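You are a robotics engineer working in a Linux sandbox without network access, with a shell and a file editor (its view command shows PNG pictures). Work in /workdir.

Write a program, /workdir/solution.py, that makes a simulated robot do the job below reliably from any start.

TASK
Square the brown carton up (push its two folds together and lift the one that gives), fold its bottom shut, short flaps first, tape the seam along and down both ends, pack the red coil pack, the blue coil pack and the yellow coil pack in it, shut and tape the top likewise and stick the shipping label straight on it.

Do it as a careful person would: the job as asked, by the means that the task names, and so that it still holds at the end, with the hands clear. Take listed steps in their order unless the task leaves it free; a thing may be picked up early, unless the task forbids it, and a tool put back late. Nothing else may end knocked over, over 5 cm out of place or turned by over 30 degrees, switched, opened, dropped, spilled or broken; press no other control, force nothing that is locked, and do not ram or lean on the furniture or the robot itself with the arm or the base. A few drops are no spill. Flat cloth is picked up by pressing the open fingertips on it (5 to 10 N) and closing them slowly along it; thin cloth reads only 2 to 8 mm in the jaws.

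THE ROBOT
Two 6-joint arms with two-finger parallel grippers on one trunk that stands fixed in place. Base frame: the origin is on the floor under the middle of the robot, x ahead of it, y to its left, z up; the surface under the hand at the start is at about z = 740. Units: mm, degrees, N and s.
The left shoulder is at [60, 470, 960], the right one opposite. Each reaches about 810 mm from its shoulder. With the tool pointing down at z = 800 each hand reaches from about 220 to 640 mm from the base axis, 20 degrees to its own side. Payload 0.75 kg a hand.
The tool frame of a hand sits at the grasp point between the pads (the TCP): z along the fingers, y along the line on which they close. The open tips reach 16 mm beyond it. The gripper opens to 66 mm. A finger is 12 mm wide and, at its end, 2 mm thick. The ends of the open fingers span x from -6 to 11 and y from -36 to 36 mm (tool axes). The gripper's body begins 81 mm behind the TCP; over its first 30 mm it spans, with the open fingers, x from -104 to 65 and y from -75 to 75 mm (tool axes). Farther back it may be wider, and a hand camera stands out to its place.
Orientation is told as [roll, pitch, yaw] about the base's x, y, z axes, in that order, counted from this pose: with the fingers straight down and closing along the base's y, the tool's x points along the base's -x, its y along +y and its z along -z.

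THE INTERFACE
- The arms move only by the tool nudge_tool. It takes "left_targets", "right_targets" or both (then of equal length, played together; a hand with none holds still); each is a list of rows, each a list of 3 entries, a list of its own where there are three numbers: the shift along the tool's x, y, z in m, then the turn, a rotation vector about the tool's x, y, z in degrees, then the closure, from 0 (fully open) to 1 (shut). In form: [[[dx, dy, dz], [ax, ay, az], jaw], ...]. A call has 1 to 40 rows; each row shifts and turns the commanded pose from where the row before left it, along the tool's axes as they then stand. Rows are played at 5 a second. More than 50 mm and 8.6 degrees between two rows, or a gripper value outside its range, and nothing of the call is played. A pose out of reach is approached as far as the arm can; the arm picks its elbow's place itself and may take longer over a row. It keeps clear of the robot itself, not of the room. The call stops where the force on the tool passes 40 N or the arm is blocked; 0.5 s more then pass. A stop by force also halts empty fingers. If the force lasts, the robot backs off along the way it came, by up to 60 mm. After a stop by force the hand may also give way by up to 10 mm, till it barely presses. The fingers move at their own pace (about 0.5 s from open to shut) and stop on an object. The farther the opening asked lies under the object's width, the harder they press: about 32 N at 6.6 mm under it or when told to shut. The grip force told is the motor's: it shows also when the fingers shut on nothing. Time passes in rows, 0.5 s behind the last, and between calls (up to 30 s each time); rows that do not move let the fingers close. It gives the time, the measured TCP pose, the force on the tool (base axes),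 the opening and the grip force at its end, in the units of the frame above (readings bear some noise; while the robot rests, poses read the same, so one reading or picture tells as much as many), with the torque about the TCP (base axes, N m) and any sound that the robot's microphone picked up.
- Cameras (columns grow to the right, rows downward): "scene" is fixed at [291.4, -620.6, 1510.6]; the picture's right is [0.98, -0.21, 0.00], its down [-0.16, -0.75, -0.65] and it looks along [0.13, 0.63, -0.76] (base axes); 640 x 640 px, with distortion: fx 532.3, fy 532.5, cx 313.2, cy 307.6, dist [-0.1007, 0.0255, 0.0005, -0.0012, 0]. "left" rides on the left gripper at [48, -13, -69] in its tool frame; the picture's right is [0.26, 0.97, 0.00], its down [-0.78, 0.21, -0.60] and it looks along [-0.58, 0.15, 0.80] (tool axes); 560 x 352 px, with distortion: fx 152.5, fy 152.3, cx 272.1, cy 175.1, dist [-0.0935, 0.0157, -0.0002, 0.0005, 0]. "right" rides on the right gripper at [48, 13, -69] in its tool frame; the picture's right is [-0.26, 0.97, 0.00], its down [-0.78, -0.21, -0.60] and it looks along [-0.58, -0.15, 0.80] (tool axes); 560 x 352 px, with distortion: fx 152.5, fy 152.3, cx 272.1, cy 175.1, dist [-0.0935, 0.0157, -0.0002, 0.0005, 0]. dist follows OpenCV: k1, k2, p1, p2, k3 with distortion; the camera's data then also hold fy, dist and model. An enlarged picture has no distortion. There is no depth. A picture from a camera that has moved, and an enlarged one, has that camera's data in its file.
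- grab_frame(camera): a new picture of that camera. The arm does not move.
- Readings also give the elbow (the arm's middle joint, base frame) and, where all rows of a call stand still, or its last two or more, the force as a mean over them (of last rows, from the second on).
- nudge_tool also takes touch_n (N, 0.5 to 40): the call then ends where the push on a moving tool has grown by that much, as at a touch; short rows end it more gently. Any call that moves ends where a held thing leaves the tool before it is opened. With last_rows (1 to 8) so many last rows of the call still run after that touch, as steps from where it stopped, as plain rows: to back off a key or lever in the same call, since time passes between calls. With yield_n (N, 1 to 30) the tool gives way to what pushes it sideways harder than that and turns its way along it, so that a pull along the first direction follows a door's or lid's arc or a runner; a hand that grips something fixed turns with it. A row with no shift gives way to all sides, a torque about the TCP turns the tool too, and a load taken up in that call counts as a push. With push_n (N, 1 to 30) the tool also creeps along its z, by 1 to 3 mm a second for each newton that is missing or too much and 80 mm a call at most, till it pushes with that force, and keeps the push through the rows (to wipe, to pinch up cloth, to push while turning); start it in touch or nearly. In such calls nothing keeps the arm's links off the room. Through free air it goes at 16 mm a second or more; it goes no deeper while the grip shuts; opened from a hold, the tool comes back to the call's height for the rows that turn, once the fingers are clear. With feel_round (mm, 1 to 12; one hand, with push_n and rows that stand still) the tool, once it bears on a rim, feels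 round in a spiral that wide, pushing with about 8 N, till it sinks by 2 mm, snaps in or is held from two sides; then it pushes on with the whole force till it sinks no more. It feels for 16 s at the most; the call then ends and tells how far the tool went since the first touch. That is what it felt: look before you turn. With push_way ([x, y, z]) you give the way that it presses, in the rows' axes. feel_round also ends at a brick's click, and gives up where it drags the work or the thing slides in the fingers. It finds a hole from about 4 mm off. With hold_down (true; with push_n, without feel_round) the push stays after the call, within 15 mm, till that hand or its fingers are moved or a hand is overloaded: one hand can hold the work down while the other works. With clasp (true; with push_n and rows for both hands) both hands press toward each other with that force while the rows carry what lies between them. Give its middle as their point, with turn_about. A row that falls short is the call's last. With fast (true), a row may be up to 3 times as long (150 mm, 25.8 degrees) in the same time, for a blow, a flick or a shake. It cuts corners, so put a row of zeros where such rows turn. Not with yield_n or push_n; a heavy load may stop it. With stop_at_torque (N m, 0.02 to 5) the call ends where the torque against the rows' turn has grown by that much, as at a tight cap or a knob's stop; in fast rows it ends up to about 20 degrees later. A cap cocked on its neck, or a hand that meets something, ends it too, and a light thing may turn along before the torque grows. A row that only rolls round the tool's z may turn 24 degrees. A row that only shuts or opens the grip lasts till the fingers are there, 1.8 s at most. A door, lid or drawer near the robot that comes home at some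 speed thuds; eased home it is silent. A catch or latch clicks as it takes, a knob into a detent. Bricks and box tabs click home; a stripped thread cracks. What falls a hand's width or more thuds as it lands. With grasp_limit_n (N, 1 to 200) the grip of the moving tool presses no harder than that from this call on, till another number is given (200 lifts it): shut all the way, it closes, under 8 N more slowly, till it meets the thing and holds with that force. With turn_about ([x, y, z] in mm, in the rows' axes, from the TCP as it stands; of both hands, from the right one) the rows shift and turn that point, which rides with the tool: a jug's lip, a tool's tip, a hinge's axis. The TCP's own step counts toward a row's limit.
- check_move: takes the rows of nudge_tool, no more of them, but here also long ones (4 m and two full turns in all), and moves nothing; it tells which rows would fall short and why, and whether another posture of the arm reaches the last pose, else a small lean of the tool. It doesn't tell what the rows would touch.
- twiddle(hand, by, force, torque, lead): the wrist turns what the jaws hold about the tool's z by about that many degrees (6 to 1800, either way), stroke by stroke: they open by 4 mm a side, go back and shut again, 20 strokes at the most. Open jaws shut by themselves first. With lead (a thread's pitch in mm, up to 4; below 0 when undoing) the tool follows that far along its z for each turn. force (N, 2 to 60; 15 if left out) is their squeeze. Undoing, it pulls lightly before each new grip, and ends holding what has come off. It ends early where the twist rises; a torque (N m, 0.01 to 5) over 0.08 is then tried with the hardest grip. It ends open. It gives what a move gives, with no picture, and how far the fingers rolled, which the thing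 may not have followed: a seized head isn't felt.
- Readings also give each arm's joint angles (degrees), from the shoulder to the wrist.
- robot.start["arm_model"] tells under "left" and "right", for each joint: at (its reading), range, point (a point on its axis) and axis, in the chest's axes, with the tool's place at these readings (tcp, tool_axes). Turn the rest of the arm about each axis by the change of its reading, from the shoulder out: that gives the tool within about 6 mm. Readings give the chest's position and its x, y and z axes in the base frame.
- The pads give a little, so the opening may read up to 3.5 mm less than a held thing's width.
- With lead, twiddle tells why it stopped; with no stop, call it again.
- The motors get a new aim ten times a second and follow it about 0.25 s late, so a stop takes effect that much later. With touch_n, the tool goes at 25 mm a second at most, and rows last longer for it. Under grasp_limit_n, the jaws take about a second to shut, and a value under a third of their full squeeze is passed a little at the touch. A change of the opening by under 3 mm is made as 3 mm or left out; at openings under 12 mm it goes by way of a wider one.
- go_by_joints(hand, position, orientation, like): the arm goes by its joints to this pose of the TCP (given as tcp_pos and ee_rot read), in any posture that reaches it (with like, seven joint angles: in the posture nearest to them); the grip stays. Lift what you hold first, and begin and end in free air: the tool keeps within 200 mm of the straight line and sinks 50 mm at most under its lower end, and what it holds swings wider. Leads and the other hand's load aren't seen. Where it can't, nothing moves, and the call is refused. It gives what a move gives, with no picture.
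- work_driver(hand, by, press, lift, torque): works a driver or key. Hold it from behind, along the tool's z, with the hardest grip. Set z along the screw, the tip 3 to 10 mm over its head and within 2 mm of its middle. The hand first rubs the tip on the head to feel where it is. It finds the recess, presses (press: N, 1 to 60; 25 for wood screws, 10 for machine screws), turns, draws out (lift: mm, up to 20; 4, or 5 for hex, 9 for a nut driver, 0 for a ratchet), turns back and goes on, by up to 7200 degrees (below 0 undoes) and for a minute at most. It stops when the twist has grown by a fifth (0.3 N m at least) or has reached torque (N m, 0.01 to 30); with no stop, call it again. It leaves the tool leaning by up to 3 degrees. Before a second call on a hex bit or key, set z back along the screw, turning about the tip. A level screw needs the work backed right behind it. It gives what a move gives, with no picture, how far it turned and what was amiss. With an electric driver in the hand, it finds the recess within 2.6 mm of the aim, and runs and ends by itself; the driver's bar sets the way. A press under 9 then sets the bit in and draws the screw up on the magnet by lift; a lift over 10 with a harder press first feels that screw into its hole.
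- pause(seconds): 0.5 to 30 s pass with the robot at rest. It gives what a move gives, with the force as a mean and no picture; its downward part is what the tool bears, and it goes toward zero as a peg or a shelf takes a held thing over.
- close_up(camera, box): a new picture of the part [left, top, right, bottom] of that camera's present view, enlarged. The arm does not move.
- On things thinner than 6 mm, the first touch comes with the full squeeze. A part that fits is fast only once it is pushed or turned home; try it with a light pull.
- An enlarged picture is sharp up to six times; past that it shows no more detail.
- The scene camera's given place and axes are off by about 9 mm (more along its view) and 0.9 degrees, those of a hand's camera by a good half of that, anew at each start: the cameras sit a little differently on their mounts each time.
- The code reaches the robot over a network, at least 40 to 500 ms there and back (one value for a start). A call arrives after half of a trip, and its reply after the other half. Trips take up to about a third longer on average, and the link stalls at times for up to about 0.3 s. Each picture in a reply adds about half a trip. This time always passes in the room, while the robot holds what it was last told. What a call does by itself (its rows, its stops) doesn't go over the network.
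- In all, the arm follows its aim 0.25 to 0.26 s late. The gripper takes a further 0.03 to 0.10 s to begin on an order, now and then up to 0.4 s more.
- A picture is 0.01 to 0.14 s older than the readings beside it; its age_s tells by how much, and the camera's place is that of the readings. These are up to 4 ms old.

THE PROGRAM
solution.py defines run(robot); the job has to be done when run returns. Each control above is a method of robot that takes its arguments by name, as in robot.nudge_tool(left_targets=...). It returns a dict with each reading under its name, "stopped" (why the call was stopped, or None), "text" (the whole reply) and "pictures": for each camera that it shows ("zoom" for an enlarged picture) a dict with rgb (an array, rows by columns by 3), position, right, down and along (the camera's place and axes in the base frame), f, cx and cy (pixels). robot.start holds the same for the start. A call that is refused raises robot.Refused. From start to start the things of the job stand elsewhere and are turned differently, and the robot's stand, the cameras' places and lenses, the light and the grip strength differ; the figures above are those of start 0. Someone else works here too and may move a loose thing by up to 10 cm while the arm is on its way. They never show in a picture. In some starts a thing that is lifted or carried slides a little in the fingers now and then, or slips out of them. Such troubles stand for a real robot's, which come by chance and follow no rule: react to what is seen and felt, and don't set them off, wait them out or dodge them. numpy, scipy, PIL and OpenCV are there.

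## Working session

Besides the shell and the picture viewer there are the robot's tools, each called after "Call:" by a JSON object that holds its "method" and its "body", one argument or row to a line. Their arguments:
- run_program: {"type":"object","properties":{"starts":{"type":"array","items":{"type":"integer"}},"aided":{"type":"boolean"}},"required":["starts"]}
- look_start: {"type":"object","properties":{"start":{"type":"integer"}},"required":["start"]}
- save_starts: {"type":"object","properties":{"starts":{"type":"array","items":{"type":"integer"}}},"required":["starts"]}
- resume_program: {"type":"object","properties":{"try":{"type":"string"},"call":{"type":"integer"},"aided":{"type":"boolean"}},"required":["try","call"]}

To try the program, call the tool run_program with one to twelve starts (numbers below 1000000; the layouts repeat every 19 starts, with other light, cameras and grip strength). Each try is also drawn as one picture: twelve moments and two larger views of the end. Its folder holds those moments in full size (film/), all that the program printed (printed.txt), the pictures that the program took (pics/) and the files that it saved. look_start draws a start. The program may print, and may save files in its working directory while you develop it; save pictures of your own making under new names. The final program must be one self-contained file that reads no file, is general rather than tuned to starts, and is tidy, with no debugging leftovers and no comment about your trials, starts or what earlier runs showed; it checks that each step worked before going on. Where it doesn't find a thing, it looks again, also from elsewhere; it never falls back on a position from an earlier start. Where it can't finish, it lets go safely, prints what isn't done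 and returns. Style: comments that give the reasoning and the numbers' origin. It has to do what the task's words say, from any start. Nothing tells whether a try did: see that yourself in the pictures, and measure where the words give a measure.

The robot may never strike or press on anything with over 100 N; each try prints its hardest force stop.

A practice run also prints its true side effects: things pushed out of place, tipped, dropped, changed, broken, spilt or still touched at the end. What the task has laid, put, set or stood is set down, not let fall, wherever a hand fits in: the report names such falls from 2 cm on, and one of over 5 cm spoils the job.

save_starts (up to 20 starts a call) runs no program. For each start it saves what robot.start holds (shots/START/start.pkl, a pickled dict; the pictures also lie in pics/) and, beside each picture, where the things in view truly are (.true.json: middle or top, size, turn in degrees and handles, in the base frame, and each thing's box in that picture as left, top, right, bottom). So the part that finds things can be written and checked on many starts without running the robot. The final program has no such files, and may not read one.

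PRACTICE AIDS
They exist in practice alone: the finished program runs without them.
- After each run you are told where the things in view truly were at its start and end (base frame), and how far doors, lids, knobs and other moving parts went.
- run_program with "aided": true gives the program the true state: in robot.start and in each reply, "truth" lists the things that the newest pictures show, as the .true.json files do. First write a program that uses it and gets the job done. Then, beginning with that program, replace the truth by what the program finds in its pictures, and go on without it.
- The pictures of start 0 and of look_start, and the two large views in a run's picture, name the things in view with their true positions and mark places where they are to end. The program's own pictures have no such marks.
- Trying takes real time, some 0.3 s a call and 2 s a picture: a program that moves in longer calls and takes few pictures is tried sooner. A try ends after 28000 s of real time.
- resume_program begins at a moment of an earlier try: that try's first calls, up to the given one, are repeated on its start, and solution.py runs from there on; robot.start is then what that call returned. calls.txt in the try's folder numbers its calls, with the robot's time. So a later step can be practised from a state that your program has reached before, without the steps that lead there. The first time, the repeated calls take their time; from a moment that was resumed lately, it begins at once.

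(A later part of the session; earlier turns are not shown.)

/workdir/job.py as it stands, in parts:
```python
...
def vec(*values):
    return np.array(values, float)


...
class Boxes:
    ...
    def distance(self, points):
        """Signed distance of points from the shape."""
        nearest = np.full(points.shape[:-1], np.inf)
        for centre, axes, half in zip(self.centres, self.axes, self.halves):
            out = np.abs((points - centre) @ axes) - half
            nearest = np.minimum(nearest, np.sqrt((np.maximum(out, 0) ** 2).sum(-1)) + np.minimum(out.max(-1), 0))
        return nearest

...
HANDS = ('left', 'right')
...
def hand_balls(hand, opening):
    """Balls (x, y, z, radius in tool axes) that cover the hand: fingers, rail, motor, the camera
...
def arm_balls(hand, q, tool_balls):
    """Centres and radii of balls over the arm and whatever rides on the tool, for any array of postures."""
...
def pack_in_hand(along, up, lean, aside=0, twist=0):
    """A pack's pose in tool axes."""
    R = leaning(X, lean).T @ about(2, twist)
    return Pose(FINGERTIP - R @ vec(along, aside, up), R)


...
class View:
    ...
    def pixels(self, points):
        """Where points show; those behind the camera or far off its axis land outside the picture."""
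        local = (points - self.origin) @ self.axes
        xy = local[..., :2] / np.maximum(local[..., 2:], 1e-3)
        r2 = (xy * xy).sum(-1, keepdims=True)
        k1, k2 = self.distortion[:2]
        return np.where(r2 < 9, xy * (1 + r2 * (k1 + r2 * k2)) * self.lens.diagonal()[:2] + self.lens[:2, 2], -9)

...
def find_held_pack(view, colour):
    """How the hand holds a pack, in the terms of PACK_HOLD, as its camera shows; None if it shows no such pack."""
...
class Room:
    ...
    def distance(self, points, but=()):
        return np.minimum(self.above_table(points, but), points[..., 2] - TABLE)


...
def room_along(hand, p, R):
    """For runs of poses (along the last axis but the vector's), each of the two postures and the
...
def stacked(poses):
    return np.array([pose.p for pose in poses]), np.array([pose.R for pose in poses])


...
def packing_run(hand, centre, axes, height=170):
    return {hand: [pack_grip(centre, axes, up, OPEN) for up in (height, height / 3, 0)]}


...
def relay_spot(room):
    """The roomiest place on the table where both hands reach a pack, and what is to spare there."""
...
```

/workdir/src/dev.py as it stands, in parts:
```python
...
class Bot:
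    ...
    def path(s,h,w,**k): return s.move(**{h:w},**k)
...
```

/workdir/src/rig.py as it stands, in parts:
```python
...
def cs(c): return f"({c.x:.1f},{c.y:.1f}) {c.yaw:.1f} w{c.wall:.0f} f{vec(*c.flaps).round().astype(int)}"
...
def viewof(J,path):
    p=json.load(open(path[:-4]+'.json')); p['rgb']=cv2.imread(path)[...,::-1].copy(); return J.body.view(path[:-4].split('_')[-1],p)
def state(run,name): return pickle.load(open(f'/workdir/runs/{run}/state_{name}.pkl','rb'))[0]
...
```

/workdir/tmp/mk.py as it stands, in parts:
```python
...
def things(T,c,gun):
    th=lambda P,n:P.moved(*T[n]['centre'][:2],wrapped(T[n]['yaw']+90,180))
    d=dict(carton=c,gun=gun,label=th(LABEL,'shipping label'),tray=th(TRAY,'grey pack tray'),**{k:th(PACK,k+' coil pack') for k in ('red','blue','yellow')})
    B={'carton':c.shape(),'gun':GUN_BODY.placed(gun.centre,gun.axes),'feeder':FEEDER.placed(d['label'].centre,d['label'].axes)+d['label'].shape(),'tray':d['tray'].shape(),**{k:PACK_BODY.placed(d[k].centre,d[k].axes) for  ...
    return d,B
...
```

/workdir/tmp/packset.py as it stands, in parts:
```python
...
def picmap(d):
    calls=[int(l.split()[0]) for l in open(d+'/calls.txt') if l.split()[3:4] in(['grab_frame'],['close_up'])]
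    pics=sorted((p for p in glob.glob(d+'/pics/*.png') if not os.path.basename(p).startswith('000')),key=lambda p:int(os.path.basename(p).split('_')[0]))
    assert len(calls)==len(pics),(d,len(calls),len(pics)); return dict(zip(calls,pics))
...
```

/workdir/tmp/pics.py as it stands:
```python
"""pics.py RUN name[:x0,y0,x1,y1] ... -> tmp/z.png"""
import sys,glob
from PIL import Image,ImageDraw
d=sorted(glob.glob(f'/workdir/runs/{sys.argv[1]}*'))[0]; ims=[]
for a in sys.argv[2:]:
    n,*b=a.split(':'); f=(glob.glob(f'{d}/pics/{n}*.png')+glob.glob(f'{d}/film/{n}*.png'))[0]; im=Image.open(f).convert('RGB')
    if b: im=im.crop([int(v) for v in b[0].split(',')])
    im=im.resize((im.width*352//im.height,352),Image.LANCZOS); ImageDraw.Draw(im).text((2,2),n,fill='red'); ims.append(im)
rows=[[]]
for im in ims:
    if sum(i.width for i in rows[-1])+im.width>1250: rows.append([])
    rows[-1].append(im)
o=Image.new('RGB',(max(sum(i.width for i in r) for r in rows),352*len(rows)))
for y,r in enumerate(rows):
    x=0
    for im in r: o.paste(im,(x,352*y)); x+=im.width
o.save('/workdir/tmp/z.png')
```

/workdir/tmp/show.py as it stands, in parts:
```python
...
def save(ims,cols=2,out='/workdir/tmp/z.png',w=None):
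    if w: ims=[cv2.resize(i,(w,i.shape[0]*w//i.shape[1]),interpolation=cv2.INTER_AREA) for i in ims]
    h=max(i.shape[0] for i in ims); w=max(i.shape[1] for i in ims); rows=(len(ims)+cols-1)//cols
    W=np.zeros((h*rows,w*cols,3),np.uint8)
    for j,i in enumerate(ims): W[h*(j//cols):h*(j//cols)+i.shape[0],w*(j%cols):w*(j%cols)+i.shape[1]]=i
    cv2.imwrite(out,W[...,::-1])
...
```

```bash
cd /workdir && cat src/rig.py; cat src/whole.py
```

```text
"""dev rig around job.py: logging, truth, checkpoints, dry runs"""
import sys,os,pickle,time,traceback,json,glob; sys.path.insert(0,'/workdir'); sys.path.insert(0,'/workdir/tmp')
import job
from job import *
from show import save,draw,classes
_log=None
def log(*a):
    global _log
    if _log is None: _log=open('log.txt','a')
    print(*a,file=_log,flush=True)
class Spy:
    def __init__(s,robot,n=0):
        s.r=robot; s.n=n; s.T={}; s.start=robot.start; s.Refused=robot.Refused; s.note(robot.start); s.dry=isinstance(robot,Dry)
    def note(s,r):
        s.last=r; s.seen=[]
        for t in r.get('truth') or []: s.T[t['name']]=t; s.seen.append(t['name'])
    def __getattr__(s,name):
        def f(**k):
            s.n+=1; r=getattr(s.r,name)(**k); s.note(r)
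            if 'left_ft_force' in r and not s.dry:
                f=[np.linalg.norm(r[h+'_ft_force']) for h in HANDS]
                if max(f)>30: log(f'[{s.n}] force',vec(*f).round(),[x.name+str(x.lineno) for x in traceback.extract_stack() if x.filename.endswith('job.py')][:2])
            if r.get('stopped') or 'out of reach' in r['text']: log(f'[{s.n}] !!',[l[:230] for l in r['text'].split('\n') if l.startswith('stopped') or 'out of reach' in l])
            odd=[w for l in r['text'].split('\n') if l.startswith('heard:') for w in l[6:].split(',') if w.strip()!='rip']
            if odd: log(f'[{s.n}] heard',odd)
            return r
        return f
class Dry:
    dry=True
    class Refused(Exception): pass
    def __init__(s,start): s.start=start; s.r={k:v for k,v in start.items() if k!='pictures'}; s.r['text']=''; s.rows=0
    def fill(s):
        s.r['stopped']=None
        for h,a in s.body.arms.items():
            c=forward(h,joints_for(h,a.aim,a.errors)); s.r[h+'_tcp_pos']=c.p; s.r[h+'_ft_force']=[0,0,0]; s.r[h+'_ee_rot']=Rotation.from_matrix(c.R@FINGERS_DOWN).as_euler('xyz',degrees=True); s.r[h+'_joint angles']=np.insert(joints_for(h,a.aim,a.errors),2,0); s.r[h+'_gripper_width']=max(a.opening,52 if a.holds in COLOURS else 22)
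        return dict(s.r)
    def nudge_tool(s,**k):
        for v in k.values():
            if isinstance(v,list):
                assert 0<len(v)<=40
                for d,a,j in v: assert np.linalg.norm(d)<=.05 and np.linalg.norm(a)<=8.6 and 0<=j<=1
                n=len(v)
        s.rows+=n; return s.fill()
    def go_by_joints(s,**k): return s.fill()
    def pause(s,**k): return s.fill()
    def grab_frame(s,camera):
        p=dict(s.start['pictures'][camera])
        if camera in HANDS:
            a=s.body.arms[camera]; m=s.body.mounts[camera]; R=a.read.R@m.R; p.update(position=a.read.p+a.read.R@m.p,right=R[:,0],down=R[:,1],along=R[:,2])
        return {'pictures':{camera:p},'text':'','stopped':None}
def begin(robot,state=None):
    if state is None: J=Job(Spy(robot))
    else:
        J,n,T=pickle.load(open(state,'rb')); J.body.robot=Spy(robot,n); J.body.robot.T={**T,**J.body.robot.T}
    if isinstance(robot,Dry): robot.body=J.body
    return J
def checkpoint(J,name):
    s=J.body.robot; J.body.robot=None; pickle.dump((J,s.n,s.T),open(f'state_{name}.pkl','wb')); J.body.robot=s; log('## checkpoint',name,'call',s.n,'t',s.last.get('time'))
def pack_views(views): return [(v.camera,cv2.imencode('.png',v.rgb)[1],v.mount,v.joints,v.lens,v.distortion) for v in views]
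def unpack_views(P,casts,errors):
    return [View(c,dict(rgb=cv2.imdecode(im,1),f=K[0,0],fy=K[1,1],cx=K[0,2],cy=K[1,2],dist=d),m,q,casts[c]).place(errors) for c,im,m,q,K,d in P]
def err(a): return a.pose.p+a.pose.R@FINGERTIP-a.goal.p-a.goal.R@FINGERTIP
def gauge(c,T):
    """truth frame -> the program's frame, from the flat carton"""
    t=T['brown carton']; return (c.centre-75*c.along)*vec(1,1,0),vec(*t['centre'][:2],0),c.yaw-t['yaw']
def true_of(G,t,dyaw=0,key='centre'): return G[0]+about(2,G[2])@(vec(*t[key])-G[1]),t.get('yaw',0)+G[2]+dyaw
def versus(G,thing,t,dyaw=0):
    if thing is None: return 'NONE'
    if t is None: return f'({thing.x:.0f},{thing.y:.0f},{thing.yaw:.0f})'
    p,a=true_of(G,t,dyaw); return str(vec(thing.x-p[0],thing.y-p[1],wrapped(thing.yaw-a,180)))
def truecarton(J):
    """truth in the program's frame: centre, yaw, wall, hinge angles"""
    s=J.body.robot
    if s.dry or not s.T: return ''
    T={n[13:]:s.T[n] for n in s.seen if n.startswith('brown carton')}; G=J.G
    ang=' '.join(''.join(w[0] for w in k.split()[:2]).replace('fb','Fb').replace('ft','Ft')+str(round(t['now'])) for k,t in sorted(T.items(),key=lambda a:a[0].split()[1:2]) if 'now' in t and k not in('back wall','right wall'))
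    if 'left wall' in T and 'right wall' in T:
        l,r=(true_of(G,T[k])[0] for k in('left wall','right wall')); return f"true {(l+r)/2} {bearing(r-l):.1f} {ang}"
    return 'true ? '+ang
def cs(c): return f"({c.x:.1f},{c.y:.1f}) {c.yaw:.1f} w{c.wall:.0f} f{vec(*c.flaps).round().astype(int)}"
def watch(J):
    """log each measurement"""
    def wrap(c,views,room,span=0):
        f,share=_fc(c,views,room,span); J.body.robot.views=views
        log(f'[{J.body.robot.n}] seen',cs(f),f'{share:.2f}','d',(f.centre-c.centre)[:2].round(),truecarton(J))
        pickle.dump(dict(views=pack_views(views),casts=J.body.casts,errors=J.body.errors,expected=c,found=f,room=room,T={n:J.body.robot.T[n] for n in J.body.robot.seen}),open(f'm{J.body.robot.n:03d}.pkl','wb'))
        return f,share
    job.find_carton=wrap
    if J.body.robot.dry:
        job.Body.feel_down=lambda b,p:{h:np.zeros(3) for h in p}
        job.find_held_pack=lambda v,c:PACK_HOLD; job.find_carton=lambda c,v,r,span=0:(c,1); job.find=lambda t,*a:t
_fc=job.find_carton

def resume(robot,run,name):
    import re
    J=begin(robot,f'/workdir/runs/{run}/state_{name}.pkl')
    if not hasattr(J,'G'): J.G=gauge(J.carton,J.body.robot.T)
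    for k in SOUGHT:
        t=J.things[k]; J.things[k]=SOUGHT[k].thing.moved(t.x,t.y,t.yaw)
    watch(J); watch_find(J); return upgrade(J)
def guarded(J,f):
    try: f()
    except Trouble as e:
        log('TROUBLE',e,[l.strip().split(', ',1)[1] for l in traceback.format_exc().split('\n') if 'job.py' in l])
        if J.body.robot.dry: raise
def feel(J,tag='',hands=HANDS,truth=True):
    s=J.body.robot; F={h:vec(*s.last.get(h+'_ft_force',(0,0,0))).round().astype(int) for h in hands}
    if truth and not s.dry: s.grab_frame(camera='scene')
    log(f'[{s.n}]',tag,*[f'{h[0]} F{F[h]} off{J.body.arms[h].offset.round().astype(int)} w{J.body.arms[h].width:.1f}' for h in hands],truecarton(J) if truth else '')
def trueroller(J,R):
    """true roller (way, across, up), lean, and the carton's shift"""
    s=J.body.robot; s.grab_frame(camera='scene'); g=s.T['red tape gun']; c=true_of(J.G,g)[0]; h=J.G[0]+about(2,J.G[2])@(vec(*g['handles'][0])-J.G[1])
    A=J.body.right.pose.R@R.held(0).R; A=Rotation.align_vectors([unit(c-h),A[:,2]],[unit(vec(93,18,0)),Z],weights=[100,1])[0].as_matrix()
    r=(c+A@ROLLER-R.carton.point(0,0,TOP))@R.axes; t=s.T['brown carton']; m=true_of(J.G,t)[0]+R.carton.across*77
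    return f"true {r.round().astype(int)} lean {math.degrees(math.atan2(A[:,0]@R.axes[:,0],-A[2,0])):.0f} carton {((m-R.carton.centre)@R.axes).round().astype(int)}"
def watch_roller(J,truth=True):
    go=job.Roller.go
    def wrap(R,way,up,lean,push=(0,0),twist=0,trim=0,**k):
        h=go(R,way,up,lean,push,twist,trim,**k); s=J.body.robot
        if s.dry: return ['rip','snap']
        F=vec(*s.last['right_ft_force'])@R.axes
        log(f'[{s.n}] {way:.0f} {up:.0f} {lean} F{push} lack{R.lack.round().astype(int)} tw{R.twist:.1f} b{R.bias.round().astype(int)} f{F.round().astype(int)}',trueroller(J,R) if truth else '',' '.join(h)); return h
    job.Roller.go=wrap
    def held(v):
        x=(72,0) if J.body.robot.dry else _fh(v); log('hold',x); return x
    job.find_held_gun=held
_fh=job.find_held_gun
def viewof(J,path):
    p=json.load(open(path[:-4]+'.json')); p['rgb']=cv2.imread(path)[...,::-1].copy(); return J.body.view(path[:-4].split('_')[-1],p)
def state(run,name): return pickle.load(open(f'/workdir/runs/{run}/state_{name}.pkl','rb'))[0]
def watch_find(J):
    def wrap(thing,views,masks,span,turn):
        f=_f(thing,views,masks,span,turn); s=J.body.robot
        name={gun_masks:'red tape gun',label_masks:'shipping label',tray_masks:'grey pack tray'}.get(masks) or getattr(masks,'keywords',{}).get('colour','label')+' coil pack'
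        if masks.__class__ is partial and 'colour' not in masks.keywords: name='shipping label'
        log(f'[{s.n}] find',name,span,None if f is None else f'({f.x:.0f},{f.y:.0f},{f.yaw:.0f})',versus(J.G,f,s.T.get(name),0 if 'gun' in name else 90) if f is not None and name in s.seen else ''); return f
    def held(v,c): h=_fp(v,c); log(f'[{J.body.robot.n}] hold',c,h if h is None else h.round()); return h
    if not J.body.robot.dry: job.find=wrap; job.find_held_pack=held
_fp=job.find_held_pack
_f=job.find
def watch_steps(J,first=0,last=99):
    """the whole job with a checkpoint before each step"""
    steps=J.steps(); rec=job.__dict__.setdefault('_rec',job.Job.recover)
    def recover(s):
        e=sys.exc_info(); log(f'[{s.body.robot.n}] recover'); rec(s)
    job.Job.recover=recover
    for i,(what,step) in enumerate(steps):
        if not first<=i<=last: continue
        def logged():
            try: step()
            except Trouble as e:
                log(f'[{J.body.robot.n}] TROUBLE {what}:',e,[l.strip().split(', ')[2][3:]+l.strip().split(', ')[1][5:] for l in traceback.format_exc().split('\n') if 'job.py' in l]); raise
        if not J.attempt(what,logged):
            log('GAVE UP',what); J.give_up(); return False
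        if i==0:
            if J.body.robot.T: J.G=gauge(J.carton,J.body.robot.T)
            watch(J); watch_find(J)
        checkpoint(J,f's{i+1}')
    return True
def upgrade(J):
    for a in J.body.arms.values(): a.__dict__.setdefault('holds',None); a.__dict__.setdefault('force',0)
    J.body.__dict__.setdefault('rows_a_call',ROWS)
    for k,v in dict(gun_home=None,views=[],or_else=[],handle_width=21.7,hold=(72,0),label_laid=False).items(): J.__dict__.setdefault(k,v)
    return J
def watch_tape(J):
    """one line for each pass"""
    go,fin=job.__dict__.setdefault('_ro',(job.Roller.go,job.Roller.finish))
    def wrap(R,way,up,lean,push=(0,0),*a,**k):
        h=go(R,way,up,lean,push,*a,**k)
        if J.body.robot.dry: return ['rip','snap']
        R.__dict__.setdefault('tr',[]).append(f"{way:.0f},{up:.0f}"+(f"F{push[0]}" if push[0] and not push[1] else '')+':'+''.join(x[0] for x in h)+(f"!{R.lack.round().astype(int)}" if abs(R.lack).max()>9 else '')); return h
    def finish(R):
        try: fin(R)
        finally: log(f'[{J.body.robot.n}] tape',vec(*R.hold).round(),R.bias.round(),' '.join(x for x in getattr(R,'tr',[]) if x[-1]!=':'))
    job.Roller.go=wrap; job.Roller.finish=finish
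    if J.body.robot.dry:
        job.find_held_gun=lambda v: (72,0); job.is_taped=lambda c,v: True
def start_of(robot):
    p=robot.start['left_tcp_pos']
    return os.environ.get('START')
def watch_route(J):
    fr=job.__dict__.setdefault('_fr',job.find_route)
    def wrap(hand,start,goal,balls,distance,sway=2):
        try: return fr(hand,start,goal,balls,distance,sway)
        except Trouble:
            pts,r=arm_balls(hand,np.stack([start,goal]),balls); room=J.room
            for q,p in zip((start,goal),pts):
                d={n:s.distance(p)-r for n,s in {**room.things,'fixed':room.fixed}.items()}; d['table']=p[:,2]-TABLE-r; d['all']=distance(p)-r
                log('  route',hand,q.round(),{n:(int(v.min()),int(v.argmin())) for n,v in d.items() if v.min()<25},len(balls))
            s=J.body.robot; J.body.robot=None; pickle.dump((J,hand,start,goal,balls,sway),open(f'route_{os.environ.get("START","")}.pkl','wb')); J.body.robot=s
            raise
    job.find_route=wrap
def watch_bring(J):
    _bring=job.__dict__.setdefault('_b',job.Job.bring)
    def bring(s,yaws,runs,cargo=(),avoid=Boxes(),**k):
        c0=s.carton; c=_bring(s,yaws,runs,cargo,avoid,**k); log('~',getattr(runs,'__name__','')[:4],f'{c.x:.0f},{c.y:.0f},{c.yaw:.0f}' if c is not c0 else '',int(min(room_for(s.room,runs(c),HERE,cargo),room_for_carton(s.room,c,HERE,avoid))[0])); return c
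    job.Job.bring=bring
def carry_on(robot,run,i,last=99):
    J=resume(robot,run,f's{i}'); watch_bring(J); watch_route(J); watch_tape(J); watch_steps(J,i,last); return J
def spy_moves(J,truth=False):
    mv=job.Body.move
    def move(b,paths,**k):
        try: mv(b,paths,**k)
        finally: feel(J,str(traceback.extract_stack()[-2].lineno),hands=list(paths),truth=truth)
    job.Body.move=move
def flat_truth(J):
    s=J.body.robot; s.grab_frame(camera='scene'); t=s.T['brown carton']; p,a=true_of(J.G,t)
    return p+heading(a)*75,a
class Slow(Exception): pass
def timed(J,limit=60,rows=40):
    """log real time of calls; abort when the simulation crawls"""
    J.body.rows_a_call=rows; call=job.__dict__.setdefault('_call',job.Body.call)
    def wrap(b,control,moving=(),**k):
        t=time.time(); t0=b.robot.__dict__.get('tl')
        try: call(b,control,moving,**k)
        finally:
            dt=time.time()-t; t1=b.robot.last.get('time'); b.robot.tl=t1
            if t0 and t1: J.times=getattr(J,'times',[])+[f'{[x.lineno for x in traceback.extract_stack() if x.filename.endswith("job.py") and x.lineno>1700 and x.name!='logged'][-1:]}'[1:-1]+f':{dt/(t1-t0):.1f}']
            if dt>limit: log('SLOW',dt); raise Slow()
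    job.Body.call=wrap
def label_truth(J,tag=''):
    s=J.body.robot; s.grab_frame(camera='scene'); t=s.T.get('shipping label'); c=J.carton
    if 'shipping label' in s.seen: p,a=true_of(J.G,t); d=p-c.point(0,0,TOP); log(tag,'label',vec(d@c.along,d@c.across,d[2]).round(1),round(wrapped(a-c.yaw,90),1),t.get('size'),truecarton(J))
import sys; sys.path.insert(0,'/workdir/src')
from rig import *
def run(robot):
    if isinstance(robot,Dry):
        f=sorted(glob.glob(f"/workdir/runs/*_start{os.environ['START']}/state_s1.pkl"))
        J=resume(robot,f[-1].split('/')[3],'s1') if f else resume(robot,'069_start'+os.environ['START'],'survey'); first=1; job.TRIES=1
        rs=job.__dict__.setdefault('_rs',job.relay_spot)
        def spot(room): x=rs(room); log('~ relay',int(x[0])); return x
        job.relay_spot=spot; log('=== start',os.environ['START'])
    else: J=begin(robot); first=0
    watch_bring(J); watch_route(J); watch_tape(J); watch_steps(J,first)
```

```bash
cd /workdir && grep -h "hold " runs/110_*/log.txt | grep -v gun | awk '{$1="";print}' | sed 's/hold //' | paste -sd'|' | fold -w 230; echo; grep -n "hold " runs/110_start2020/log.txt runs/110_start2023/log.txt runs/110_start2014/log.txt | cut -d: -f1,3 | sed 's/runs.110_start//;s/.log.txt//'
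```

```text
 red [31. 10. 27.]| red [31. 10. 27.]| red [35. 7. 28.]| red [34. 7. 28.]| blue [31. 9. 26.]| blue [31. 10. 26.]| blue [32. 8. 28.]| blue [31. 8. 28.]| yellow [31. 10. 27.]| yellow [31. 10. 28.]| yellow [ 6. 7. 28.]| yellow [36. 8
. 28.]| yellow [32. 8. 28.]| red [34. 6. 26.]| red [34. 7. 27.]| red [35. 5. 28.]| red [35. 5. 28.]| blue [33. 4. 26.]| blue [34. 5. 26.]| blue [34. 4. 27.]| blue [34. 3. 27.]| yellow [34. 7. 28.]| yellow [34. 7. 27.]| yellow [35.
 3. 28.]| yellow [35. 3. 27.]| red [31. 7. 26.]| red [32. 8. 28.]| red [34. 7. 27.]| red [35. 8. 28.]| blue [32. 8. 27.]| blue [32. 8. 27.]| blue [34. 8. 27.]| blue [34. 8. 27.]| yellow [33. 9. 28.]| yellow [32. 8. 28.]| yellow [3
3. 6. 26.]| yellow [34. 7. 27.]| red [33. 7. 27.]| red [33. 8. 27.]| red [31. 9. 28.]| red [32. 9. 28.]| blue [33. 6. 26.]| blue [33. 6. 26.]| blue [33. 6. 26.]| blue [33. 6. 26.]| blue [33. 6. 25.]| blue [33. 6. 25.]| blue [33. 6
. 25.]| red [31. 7. 26.]| red [31. 7. 26.]| red [30. 6. 28.]| red [30. 6. 28.]| blue [34. 6. 26.]| blue [34. 6. 26.]| blue [31. 8. 28.]| blue [30. 8. 28.]| yellow [33. 7. 28.]| yellow [33. 7. 28.]| yellow [30. 7. 28.]| yellow [32.
 7. 28.]| red [30. 11. 27.]| red [30. 12. 27.]| red [33. 8. 27.]| red [34. 8. 28.]| blue [30. 11. 26.]| blue [30. 10. 26.]| blue [33. 8. 27.]| blue [34. 8. 27.]| yellow [30. 11. 28.]| yellow [30. 12. 28.]| yellow [33. 10. 28.]| ye
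llow [33. 10. 28.]| red [31. 9. 26.]| red [31. 10. 27.]| red [42. 6. 28.]| red [41. 6. 28.]| blue [32. 7. 26.]| blue [32. 7. 26.]| blue [35. 8. 28.]| blue [40. 8. 28.]| yellow [34. 9. 27.]| yellow [34. 9. 27.]| yellow [47. 8. 28.]
| yellow [46. 7. 28.]| yellow [44. 6. 28.]| yellow [47. 7. 28.]| yellow [47. 7. 28.]| red [31. 7. 27.]| red [32. 7. 27.]| red [33. 4. 28.]| red [33. 5. 28.]| blue [32. 6. 26.]| blue [32. 6. 26.]| blue [34. 6. 27.]| blue [34. 7. 28
.]| yellow [31. 10. 28.]| yellow [31. 9. 28.]| yellow [34. 3. 27.]| yellow [34. 4. 28.]| red [32. 8. 26.]| red [33. 10. 27.]| red [39. 7. 28.]| red [37. 6. 28.]| blue [31. 7. 26.]| blue [31. 7. 26.]| blue [35. 6. 28.]| blue [50. 6
. 27.]| blue [41. 5. 27.]| blue [50. 6. 27.]| blue [44. 5. 27.]| blue [50. 6. 27.]| blue [50. 6. 27.]| red [31. 8. 26.]| red [32. 9. 28.]| red [34. 4. 27.]| red [34. 5. 28.]| blue [33. 9. 27.]| blue [34. 10. 27.]| blue [33. 4. 27.
]| blue [33. 5. 27.]| yellow [34. 9. 28.]| yellow [34. 10. 28.]| yellow [32. 4. 26.]| yellow [32. 6. 28.]| red [31. 7. 26.]| red [31. 7. 26.]| red [34. 5. 28.]| red [34. 5. 28.]| blue [29. 8. 26.]| blue [30. 8. 26.]| blue [36. 5. 
28.]| blue [36. 5. 28.]| yellow [32. 8. 28.]| yellow [32. 8. 28.]| yellow [32. 5. 28.]| yellow [32. 5. 28.]| red [31. 8. 26.]| red [31. 10. 27.]| red [34. 7. 28.]| red [34. 7. 28.]| blue [32. 7. 26.]| blue [32. 7. 26.]| blue [33. 
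7. 27.]| blue [33. 7. 27.]| yellow [33. 8. 28.]| yellow [33. 8. 27.]| yellow [35. 8. 28.]| yellow [35. 8. 28.]

2020:[357] hold red [31.  9. 26.]
2020:[359] hold red [31. 10. 27.]
2020:[376] hold red [42.  6. 28.]
2020:[382] hold red [41.  6. 28.]
2020:[404] hold blue [32.  7. 26.]
2020:[406] hold blue [32.  7. 26.]
2020:[423] hold blue [35.  8. 28.]
2020:[429] hold blue [40.  8. 28.]
2020:[451] hold yellow [34.  9. 27.]
2020:[453] hold yellow [34.  9. 27.]
2020:[470] hold yellow [47.  8. 28.]
2020:[512] hold yellow [46.  7. 28.]
2020:[537] hold yellow [44.  6. 28.]
2020:[562] hold yellow [47.  7. 28.]
2020:[587] hold yellow [47.  7. 28.]
2023:[379] hold red [32.  8. 26.]
2023:[381] hold red [33. 10. 27.]
2023:[398] hold red [39.  7. 28.]
2023:[404] hold red [37.  6. 28.]
2023:[426] hold blue [31.  7. 26.]
2023:[428] hold blue [31.  7. 26.]
2023:[445] hold blue [35.  6. 28.]
2023:[451] hold blue [50.  6. 27.]
2023:[463] hold blue [41.  5. 27.]
2023:[474] hold blue [50.  6. 27.]
2023:[485] hold blue [44.  5. 27.]
2023:[496] hold blue [50.  6. 27.]
2023:[507] hold blue [50.  6. 27.]
2014:[387] hold red [31. 10. 27.]
2014:[389] hold red [31. 10. 27.]
2014:[408] hold red [35.  7. 28.]
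2014:[414] hold red [34.  7. 28.]
2014:[436] hold blue [31.  9. 26.]
2014:[438] hold blue [31. 10. 26.]
2014:[455] hold blue [32.  8. 28.]
2014:[461] hold blue [31.  8. 28.]
2014:[483] hold yellow [31. 10. 27.]
2014:[485] hold yellow [31. 10. 28.]
2014:[502] hold yellow [ 6.  7. 28.]
2014:[544] hold yellow [36.  8. 28.]
2014:[550] hold yellow [32.  8. 28.]
```

```bash
cd /workdir && cat > tmp/hp.py <<'E'
"""hp.py RUN:call ... : in-hand pack pictures with the fit drawn"""
import sys; sys.path.insert(0,'/workdir/src'); sys.path.insert(0,'/workdir/tmp')
from rig import *
from packset import picmap
from PIL import Image,ImageDraw
ims=[]
for a in sys.argv[1:]:
    r,n,col=a.split(':'); d=glob.glob(f'/workdir/runs/{r}*')[0]; J=state(d[14:],'s9'); v=viewof(J,picmap(d)[int(n)])
    h=job.find_held_pack(v,col); im=Image.fromarray(v.rgb); D=ImageDraw.Draw(im)
    if h is not None:
        P=pack_in_hand(*h); c=vec(*[(x*44,y*23,22.3) for x,y in((-1,-1),(1,-1),(1,1),(-1,1),(-1,-1))]); c=np.concatenate([np.linspace(a,b,12) for a,b in zip(c,c[1:])])
        px=v.pixels((P.p+c@P.R.T)@v.tool.R.T+v.tool.p)
        for x,y in px: D.ellipse([x-1,y-1,x+1,y+1],fill='magenta')
    D.text((2,2),f'{a} {None if h is None else h.round()}',fill='red'); ims.append(im)
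o=Image.new('RGB',(1120,352*((len(ims)+1)//2)))
for i,im in enumerate(ims): o.paste(im,(i%2*560,i//2*352))
o.save('/workdir/tmp/z.png')
E
python tmp/hp.py 110_start2020:470:yellow 110_start2020:429:blue 110_start2023:451:blue 110_start2023:445:blue 110_start2014:502:yellow 110_start2014:544:yellow
```

```text
(no output)
```

View /workdir/tmp/z.png

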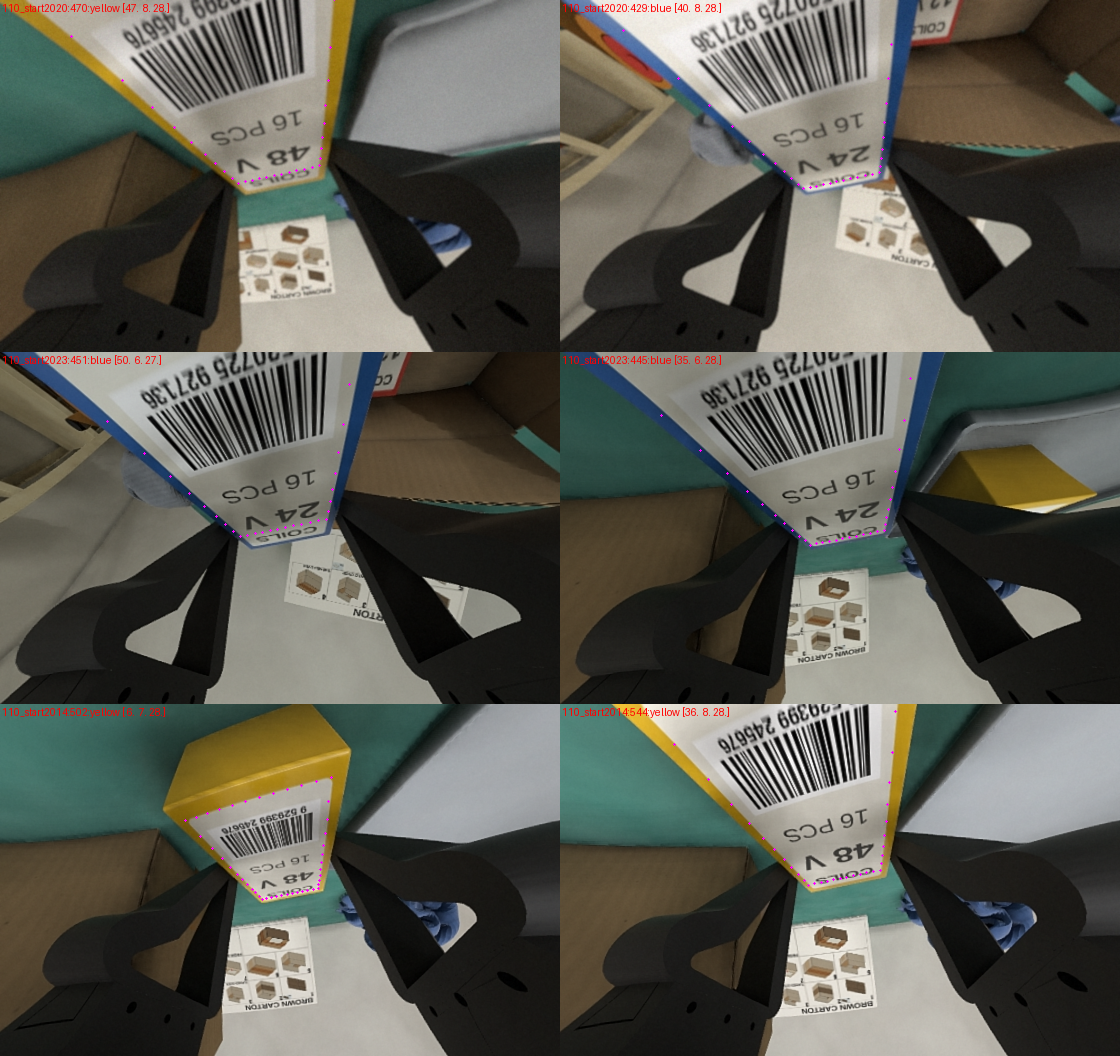

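```bash
cd /workdir && sed -n '/checkpoint s16/,$p' runs/110_start2014/log.txt | cut -c1-200 | head -24; echo; sed -n '/checkpoint s10/,$p' runs/110_start2017/log.txt | cut -c1-220 | head -30; sed -n 822,832p runs/110_start2014/calls.txt | cut -c1-150; python - <<'E'
import sys; sys.path.insert(0,'/workdir/tmp')
from packset import picmap
M=picmap('/workdir/runs/110_start2014'); print({k:v.split('/')[-1] for k,v in M.items() if 820<k<856})
M=picmap('/workdir/runs/110_start2017'); print({k:v.split('/')[-1] for k,v in M.items() if 437<k<475})
E
```

```text
## checkpoint s16 call 822 t None
[825] find shipping label 130 (596,-254,-32) [ 0.6 -1.  -0.3]
[827] force [ 1. 31.] ['attempt2309', 'stick_label2267']
[830] !! ['stopped in row 3 (right hand): the force on the tool passed its limit at 40 N (the readings are from after the stop); the commanded pose is now the measured one']
[830] TROUBLE stick the label on: stopped in row 3 (right hand): the force on the tool passed its limit at 40 N (the readings are from after the stop); the commanded pose is now the measured one ['sti
[830] recover
[843] seen (367.0,-72.9) -51.0 w91 f[90 90 90 84] 0.94 d [ 0. -1.] true [367.4 -72.8 792. ] -50.6 rt90 lt90 bt90 Ft90 lw90
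[846] find shipping label 130 (596,-254,-33) [ 0.7 -0.4 -0.6]
[853] !! ['stopped in row 3 (right hand): the force on the tool passed its limit at 40 N (the readings are from after the stop); the commanded pose is now the measured one']
[853] TROUBLE stick the label on: stopped in row 3 (right hand): the force on the tool passed its limit at 40 N (the readings are from after the stop); the commanded pose is now the measured one ['sti
[853] recover
[868] seen (367.1,-72.6) -51.2 w91 f[90 90 89 84] 0.93 d [0. 0.] true [367.4 -72.8 792. ] -50.6 rt90 lt90 bt90 Ft90 lw90
[871] find shipping label 130 (596,-254,-33) [ 0.5 -0.3 -0.5]
[878] !! ['stopped in row 3 (right hand): the force on the tool passed its limit at 41 N (the readings are from after the stop); the commanded pose is now the measured one']
[878] TROUBLE stick the label on: stopped in row 3 (right hand): the force on the tool passed its limit at 41 N (the readings are from after the stop); the commanded pose is now the measured one ['sti
[878] recover
[893] seen (367.1,-72.6) -51.1 w91 f[90 90 90 85] 0.91 d [ 0. -0.] true [367.4 -72.8 792. ] -50.6 rt90 lt90 bt90 Ft90 lw90
[896] find shipping label 130 (596,-253,-32) [ 0.5  0.1 -0.3]
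[900] force [ 5. 32.] ['attempt2309', 'stick_label2267']
[903] !! ['stopped in row 4 (right hand): the force on the tool passed its limit at 40 N (the readings are from after the stop); the commanded pose is now the measured one']
[903] TROUBLE stick the label on: stopped in row 4 (right hand): the force on the tool passed its limit at 40 N (the readings are from after the stop); the commanded pose is now the measured one ['sti
[903] recover
[918] seen (367.1,-72.3) -51.1 w91 f[90 90 89 85] 0.94 d [0. 0.] true [367.4 -72.8 792. ] -50.6 rt90 lt90 bt90 Ft90 lw90
[921] find shipping label 130 (596,-253,-32) [ 0.7 -0.1 -0.3]

## checkpoint s10 call 437 t None
~ pack  10
[440] find blue coil pack 130 (369,202,-14) [-6.6  3.5  0.1]
[445] find blue coil pack 8 (375,200,-14) [-1.3  2.4 -0.3]
[449] hold blue [33.  6. 26.]
[451] hold blue [33.  6. 26.]
[454] !! ['stopped in row 7 (left hand): the force on the tool passed its limit at 41 N (the readings are from after the stop); the commanded pose is now the measured one']
[454] TROUBLE pack the blue pack: stopped in row 7 (left hand): the force on the tool passed its limit at 41 N (the readings are from after the stop); the commanded pose is now the measured one ['pack2207', 'park_pack219
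[454] recover
[465] seen (386.4,-161.1) -90.0 w90 f[2 1 1 2] 1.00 d [0. 1.] true [ 386.8 -161.5  792. ] -89.7 lb90 bt0 lt0 Ft0 rt0 lw90
[466] hold blue [33.  6. 26.]
[469] !! ['stopped in row 6 (left hand): the force on the tool passed its limit at 42 N (the readings are from after the stop); the commanded pose is now the measured one']
[469] recover
[480] seen (386.6,-161.0) -90.0 w91 f[2 1 1 2] 0.99 d [0. 0.] true [ 386.8 -162.   792. ] -89.7 lb90 bt0 lt0 Ft0 rt0 lw90
[481] hold blue [33.  6. 26.]
[484] !! ['stopped in row 7 (left hand): the force on the tool passed its limit at 41 N (the readings are from after the stop); the commanded pose is now the measured one']
[484] recover
[495] seen (386.6,-161.1) -90.1 w90 f[2 1 1 2] 1.00 d [ 0. -0.] true [ 386.8 -162.   792. ] -89.7 lb90 bt0 lt0 Ft0 rt0 lw90
[496] hold blue [33.  6. 25.]
[499] !! ['stopped in row 7 (left hand): the force on the tool passed its limit at 41 N (the readings are from after the stop); the commanded pose is now the measured one']
[499] recover
[510] seen (386.8,-161.1) -90.2 w91 f[2 1 1 2] 1.00 d [0. 0.] true [ 387.3 -162.   792. ] -90.0 lb90 bt0 lt0 Ft0 rt0 lw90
[511] hold blue [33.  6. 25.]
[514] !! ['stopped in row 6 (left hand): the force on the tool passed its limit at 41 N (the readings are from after the stop); the commanded pose is now the measured one']
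GAVE UP pack the blue pack
[514] recover
[525] seen (386.8,-161.3) -90.2 w91 f[2 1 1 2] 1.00 d [ 0. -0.] true [ 387.3 -162.   792. ] -90.0 lb90 bt1 lt0 Ft0 rt0 lw90
[526] hold blue [33.  6. 25.]
[529] !! ['stopped in row 6 (left hand): the force on the tool passed its limit at 40 N (the readings are from after the stop); the commanded pose is now the measured one']
822 1707.8 s grab_frame
823 1708.9 s nudge_tool
824 1711.4 s nudge_tool
825 1711.5 s grab_frame
826 1712.7 s nudge_tool
827 1718.4 s nudge_tool
828 1718.5 s grab_frame
829 1718.7 s grab_frame
830 1720.0 s nudge_tool
831 1721.6 s nudge_tool
832 1723.3 s nudge_tool
{822: '869_right.png', 825: '872_right.png', 828: '875_right.png', 829: '876_scene.png', 839: '886_right.png', 841: '888_right.png', 843: '890_left.png', 846: '893_right.png', 851: '898_right.png', 852: '899_scene.png'}
{440: '489_left.png', 443: '492_left.png', 444: '493_scene.png', 445: '494_left.png', 449: '498_left.png', 451: '500_left.png', 461: '510_right.png', 463: '512_right.png', 465: '514_right.png', 466: '515_left.png'}
```

```bash
cd /workdir && python tmp/pics.py 110_start2014 875 876:100,100,560,500 872; cp tmp/z.png tmp/z1.png; python tmp/pics.py 110_start2017 493:60,100,560,500 500 515; ls runs/110_start2017/film; python - <<'E'
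from PIL import Image
a,b=Image.open('/workdir/tmp/z1.png'),Image.open('/workdir/tmp/z.png'); o=Image.new('RGB',(1100,704+352)); o.paste(a.crop((0,0,1100,352)),(0,0)); o.paste(b,(0,352)); o.save('/workdir/tmp/z.png')
E
cat parts/20_arm.py | sed -n 75,128p
```

```text
00_0s.png
01_51s.png
02_130s.png
03_192s.png
04_286s.png
05_412s.png
06_589s.png
07_675s.png
08_801s.png
09_900s.png
10_1109s.png
11_1260s.png
    p, R = forward(hand, joints + errors[:6])[:2]
    stand = turned(errors[9:])
    return Pose(SHOULDER[hand] + errors[6:9] + stand @ (p - SHOULDER[hand]), stand @ R)


def joints_for(hand, posture, errors):
    """What the joints read when the tool is where a flawless arm in this posture would have it."""
    p, R = forward(hand, posture)[:2]
    back = turned(-errors[9:])
    return nearest_posture(hand, SHOULDER[hand] + back @ (p - SHOULDER[hand] - errors[6:9]), back @ R, posture) - errors[:6]


def room_in_joints(q):
    """Degrees to the nearest joint limit. An elbow within 30 degrees of straight counts as one:
    there the joints' friction reads as so much force that the robot stops itself."""
    return np.minimum(np.minimum(q - JOINT_RANGE[0], JOINT_RANGE[1] - q).min(-1), q[..., 2] - ELBOW_OFFSET - 30)


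def joint_torques(hand, chain, point, force):
    """N m that the joints must give for the arm to exert `force` at `point`."""
    pivots = np.array([SHOULDER[hand]] * 2 + [chain.elbow] + [chain.wrist] * 3)
    return (chain.axes * np.cross((point - pivots) / 1000, force)).sum(1)


def own_weight_torques(hand, chain):
    """N m that carry the arm itself: three links of about 0.8 kg each."""
    links = ((2, SHOULDER[hand] + (chain.elbow - SHOULDER[hand]) * 0.7, 7.8),
             (3, chain.elbow + (chain.wrist - chain.elbow) * 0.55, 7.4),
             (6, chain.wrist + chain.R @ vec(-8, 0, 85), 7.8))
    return sum(joint_torques(hand, chain, centre, Z * weight) * (np.arange(6) < joints)
               for joints, centre, weight in links)


def hand_balls(hand, opening):
    """Balls (x, y, z, radius in tool axes) that cover the hand: fingers, rail, motor, the camera
    on its +x side and the bracket on its -x side."""
    balls = [(0, 0, -103, 25), (0, 0, -140, 38), (0, 0, -190, 42), (50, 13 * SIDE[hand], -75, 21), (30, 0, -105, 20),
             (-60, 0, -150, 22), (-90, 0, -113, 23), (-110, 0, -135, 26)]
    for side in (-1, 1):
        y = opening / 2
        balls += [(2.5, side * (y + 1), 8, 9), (2.5, side * (y + 4), -12, 11), (0, side * (y + 8), -38, 15),
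                  (0, side * (y + 12), -66, 18), (0, side * 59, -97, 18), (0, side * 32, -105, 22)]
    return vec(*balls)


def arm_balls(hand, q, tool_balls):
    """Centres and radii of balls over the arm and whatever rides on the tool, for any array of postures."""
    chain = forward(hand, q)
    on_tool = chain.p[..., None, :] + tool_balls[:, :3] @ np.swapaxes(chain.R, -1, -2)
    along = np.linspace(0, 0.8, 5)[:, None]
    on_forearm = chain.elbow[..., None, :] * (1 - along) + chain.wrist[..., None, :] * along
    return np.concatenate([on_tool, on_forearm], -2), np.r_[tool_balls[:, 3], [42] * len(along)]
```

View /workdir/tmp/z.png

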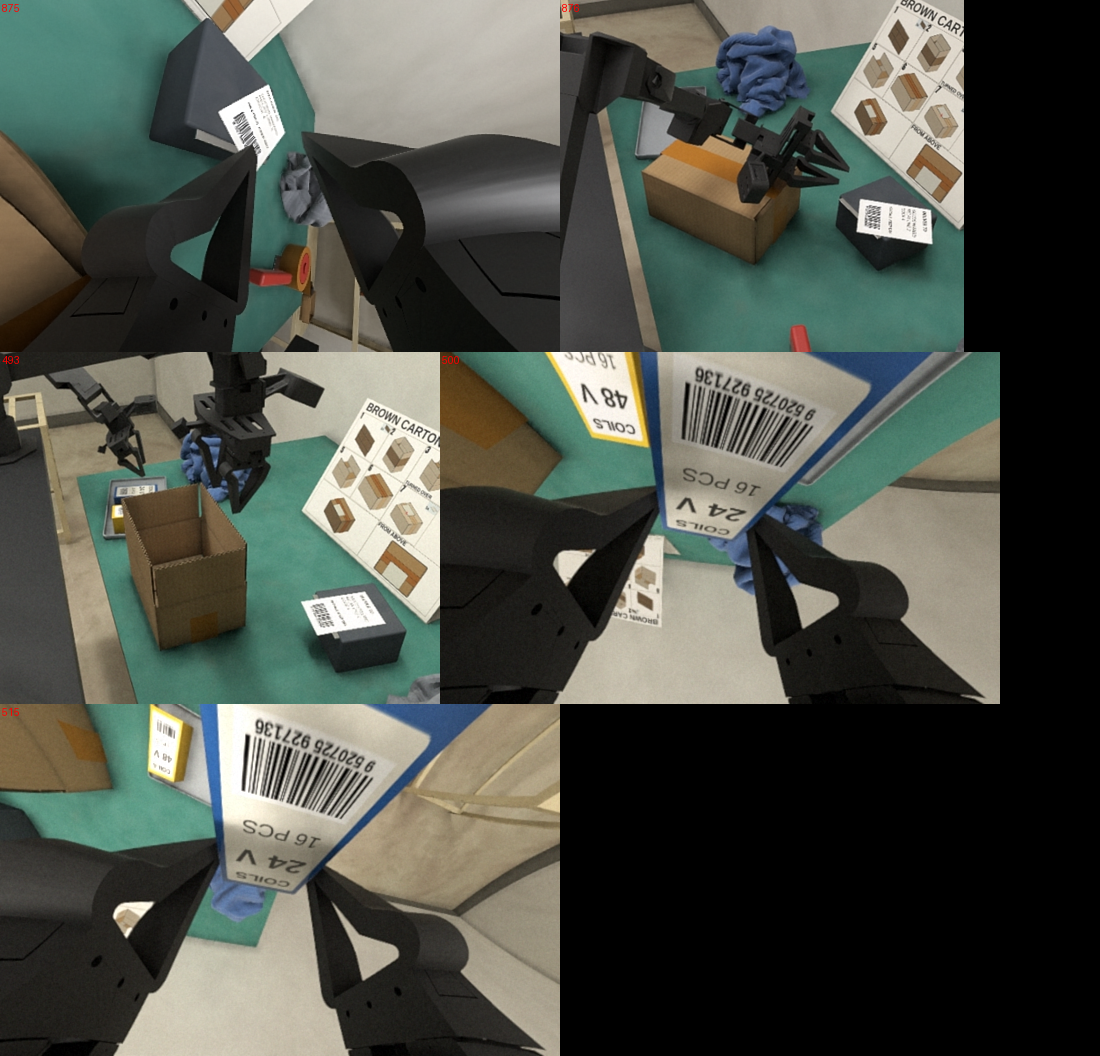

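```bash
cd /workdir && sed -n '/checkpoint s15/,/checkpoint s16/p' runs/110_start2014/log.txt | cut -c1-200; sed -n '/checkpoint s8/,/checkpoint s10/p' runs/110_start2017/log.txt | cut -c1-200; cat > tmp/q1.py <<'E'
import sys; sys.path.insert(0,'/workdir/src')
from rig import *
for s in('s9','s10'):
    J=state('110_start2017',s); r=relay_spot(J.room); print(s,cs(J.carton),r[0],r[1].x,r[1].y,r[1].yaw,[(k,t.x.round(),t.y.round()) for k,t in J.things.items() if k in J.room.things])
    for h in HANDS:
        poses=packing_run(h,r[1].centre,r[1].axes,70)[h]; q,room=room_along(h,*stacked(poses)); b=room.argmax(); print(h,room.round(),q[b].round())
        pts,rad=arm_balls(h,q[b],hand_balls(h,66)); print({n:(int((s.distance(pts)-rad).min()),(s.distance(pts)-rad).min(0).argmin()) for n,s in {**J.room.things,'fixed':J.room.fixed}.items()})
E
python tmp/q1.py; cat runs/110_start2017/printed.txt | tail; sed -n 452,456p runs/110_start2017/calls.txt | cut -c1-300
```

```text
## checkpoint s15 call 789 t None
[807] seen (366.8,-72.1) -51.1 w91 f[90 90 91 85] 0.86 d [ 2. -0.] true [367.4 -72.8 792. ] -50.6 bb90 lt90 rt90 bt90 Ft90 lw90
~ labe 367,-72,-51 11
[810] find red tape gun 130 (342,-546,-53) [ 1.  -2.4  0.3]
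[818] find red tape gun 60 (341,-548,-52) [ 0.3 -3.3  0. ]
[822] find red tape gun 130 (371,-509,-102) [ 0.2  3.  -0.4]
## checkpoint s16 call 822 t None
## checkpoint s8 call 368 t None
[390] seen (384.9,-162.2) -89.6 w89 f[0 3 2 1] 0.93 d [ 5. -2.] true [ 385.3 -161.5  792. ] -89.4 lb90 rb90 bb90 rt0 lt0 bt1 Ft0 lw90
## checkpoint s9 call 390 t None
~ pack  10
[393] find red coil pack 130 (391,284,-12) [-5.   0.5  0. ]
[398] find red coil pack 8 (395,286,-12) [-1.2  2.2  0.2]
[402] hold red [33.  7. 27.]
[404] hold red [33.  8. 27.]
[412] find red coil pack 130 (309,17,-16) [-3.7 -0.2 -0.8]
[417] find red coil pack 8 (313,17,-16) [ 0.3  0.4 -0.6]
[421] hold red [31.  9. 28.]
[427] hold red [32.  9. 28.]
[437] seen (386.3,-162.0) -89.4 w90 f[1 1 1 3] 0.96 d [1. 0.] true [ 385.3 -161.5  792. ] -89.4 lb90 rb90 lt0 rt0 bt1 Ft0 lw90
## checkpoint s10 call 437 t None
s9 (384.9,-162.2) -89.6 w89 f[0 3 2 1] 13.83483566584232 310.0 20.0 -15 [('carton', np.float64(385.0), np.float64(-162.0)), ('gun', np.float64(351.0), np.float64(-568.0)), ('label', np.float64(591.0), np.float64(-367.0)), ('red', np.float64(397.0), np.float64(285.0)), ('blue', np.float64(377.0), np.float64(199.0)), ('yellow', np.float64(358.0), np.float64(115.0)), ('tray', np.float64(374.0), np.float64(201.0))]
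left [30. 26.] [[ 67.  32.  88. -31.  46.  71.]
 [ 67.  37.  90. -35.  41.  76.]
 [ 67.  40.  90. -37.  38.  79.]]
{'carton': (11, np.int64(10)), 'label': (360, np.int64(8)), 'red': (188, np.int64(18)), 'blue': (110, np.int64(16)), 'yellow': (28, np.int64(15)), 'tray': (22, np.int64(14)), 'gun': (411, np.int64(12)), 'fixed': (42, np.int64(3))}
right [18. 18.] [[ 70.  46.  63. -30.  71.  95.]
 [ 70.  50.  65. -31.  66.  98.]
 [ 70.  52.  65. -31.  64.  99.]]
{'carton': (11, np.int64(10)), 'label': (360, np.int64(8)), 'red': (188, np.int64(18)), 'blue': (110, np.int64(16)), 'yellow': (28, np.int64(15)), 'tray': (22, np.int64(14)), 'gun': (365, np.int64(20)), 'fixed': (49, np.int64(3))}
s10 (386.3,-162.0) -89.4 w90 f[1 1 1 3] 14.522114330273698 320.0 20.0 -15 [('carton', np.float64(386.0), np.float64(-162.0)), ('gun', np.float64(351.0), np.float64(-568.0)), ('label', np.float64(591.0), np.float64(-367.0)), ('blue', np.float64(377.0), np.float64(199.0)), ('yellow', np.float64(358.0), np.float64(115.0)), ('tray', np.float64(374.0), np.float64(201.0))]
left [30. 25.] [[ 66.  33.  87. -30.  46.  70.]
 [ 66.  38.  88. -34.  41.  75.]
 [ 66.  40.  88. -36.  38.  77.]]
{'carton': (9, np.int64(11)), 'label': (354, np.int64(8)), 'blue': (107, np.int64(16)), 'yellow': (26, np.int64(15)), 'tray': (21, np.int64(14)), 'gun': (411, np.int64(12)), 'fixed': (52, np.int64(3))}
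right [17. 17.] [[ 69.  46.  62. -30.  71.  94.]
 [ 69.  50.  64. -31.  66.  97.]
 [ 69.  53.  64. -31.  64.  98.]]
{'carton': (9, np.int64(11)), 'label': (354, np.int64(8)), 'blue': (107, np.int64(16)), 'yellow': (26, np.int64(15)), 'tray': (21, np.int64(14)), 'gun': (361, np.int64(20)), 'fixed': (59, np.int64(3))}
pack the blue pack: stopped in row 7 (left hand): the force on the tool passed its limit at 41 N (the readings are from after the stop); the commanded pose is now the measured one
pack the blue pack: stopped in row 6 (left hand): the force on the tool passed its limit at 42 N (the readings are from after the stop); the commanded pose is now the measured one
pack the blue pack: stopped in row 7 (left hand): the force on the tool passed its limit at 41 N (the readings are from after the stop); the commanded pose is now the measured one
pack the blue pack: stopped in row 7 (left hand): the force on the tool passed its limit at 41 N (the readings are from after the stop); the commanded pose is now the measured one
pack the blue pack: stopped in row 6 (left hand): the force on the tool passed its limit at 41 N (the readings are from after the stop); the commanded pose is now the measured one
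452 1067.0 s nudge_tool
453 1069.0 s nudge_tool
454 1071.2 s nudge_tool
455 1073.0 s nudge_tool
456 1074.1 s go_by_joints
```

```bash
cd /workdir && ls runs/110_start2017 | grep -v "^m[0-9]\|state_" ; python - <<'E'
from PIL import Image
import glob
a=Image.open('/workdir/runs/110_start2017/film/11_1260s.png'); print(a.size); a.save('/workdir/tmp/z.png')
E
grep -n "" runs/110_start2017/calls.txt | tail -5
```

```text
calls.txt
film
film.png
log.txt
pics
printed.txt
solution.py
(640, 400)
525:525 1249.3 s grab_frame
526:526 1250.8 s grab_frame
527:527 1256.1 s nudge_tool
528:528 1258.2 s nudge_tool
529:529 1260.2 s nudge_tool
```

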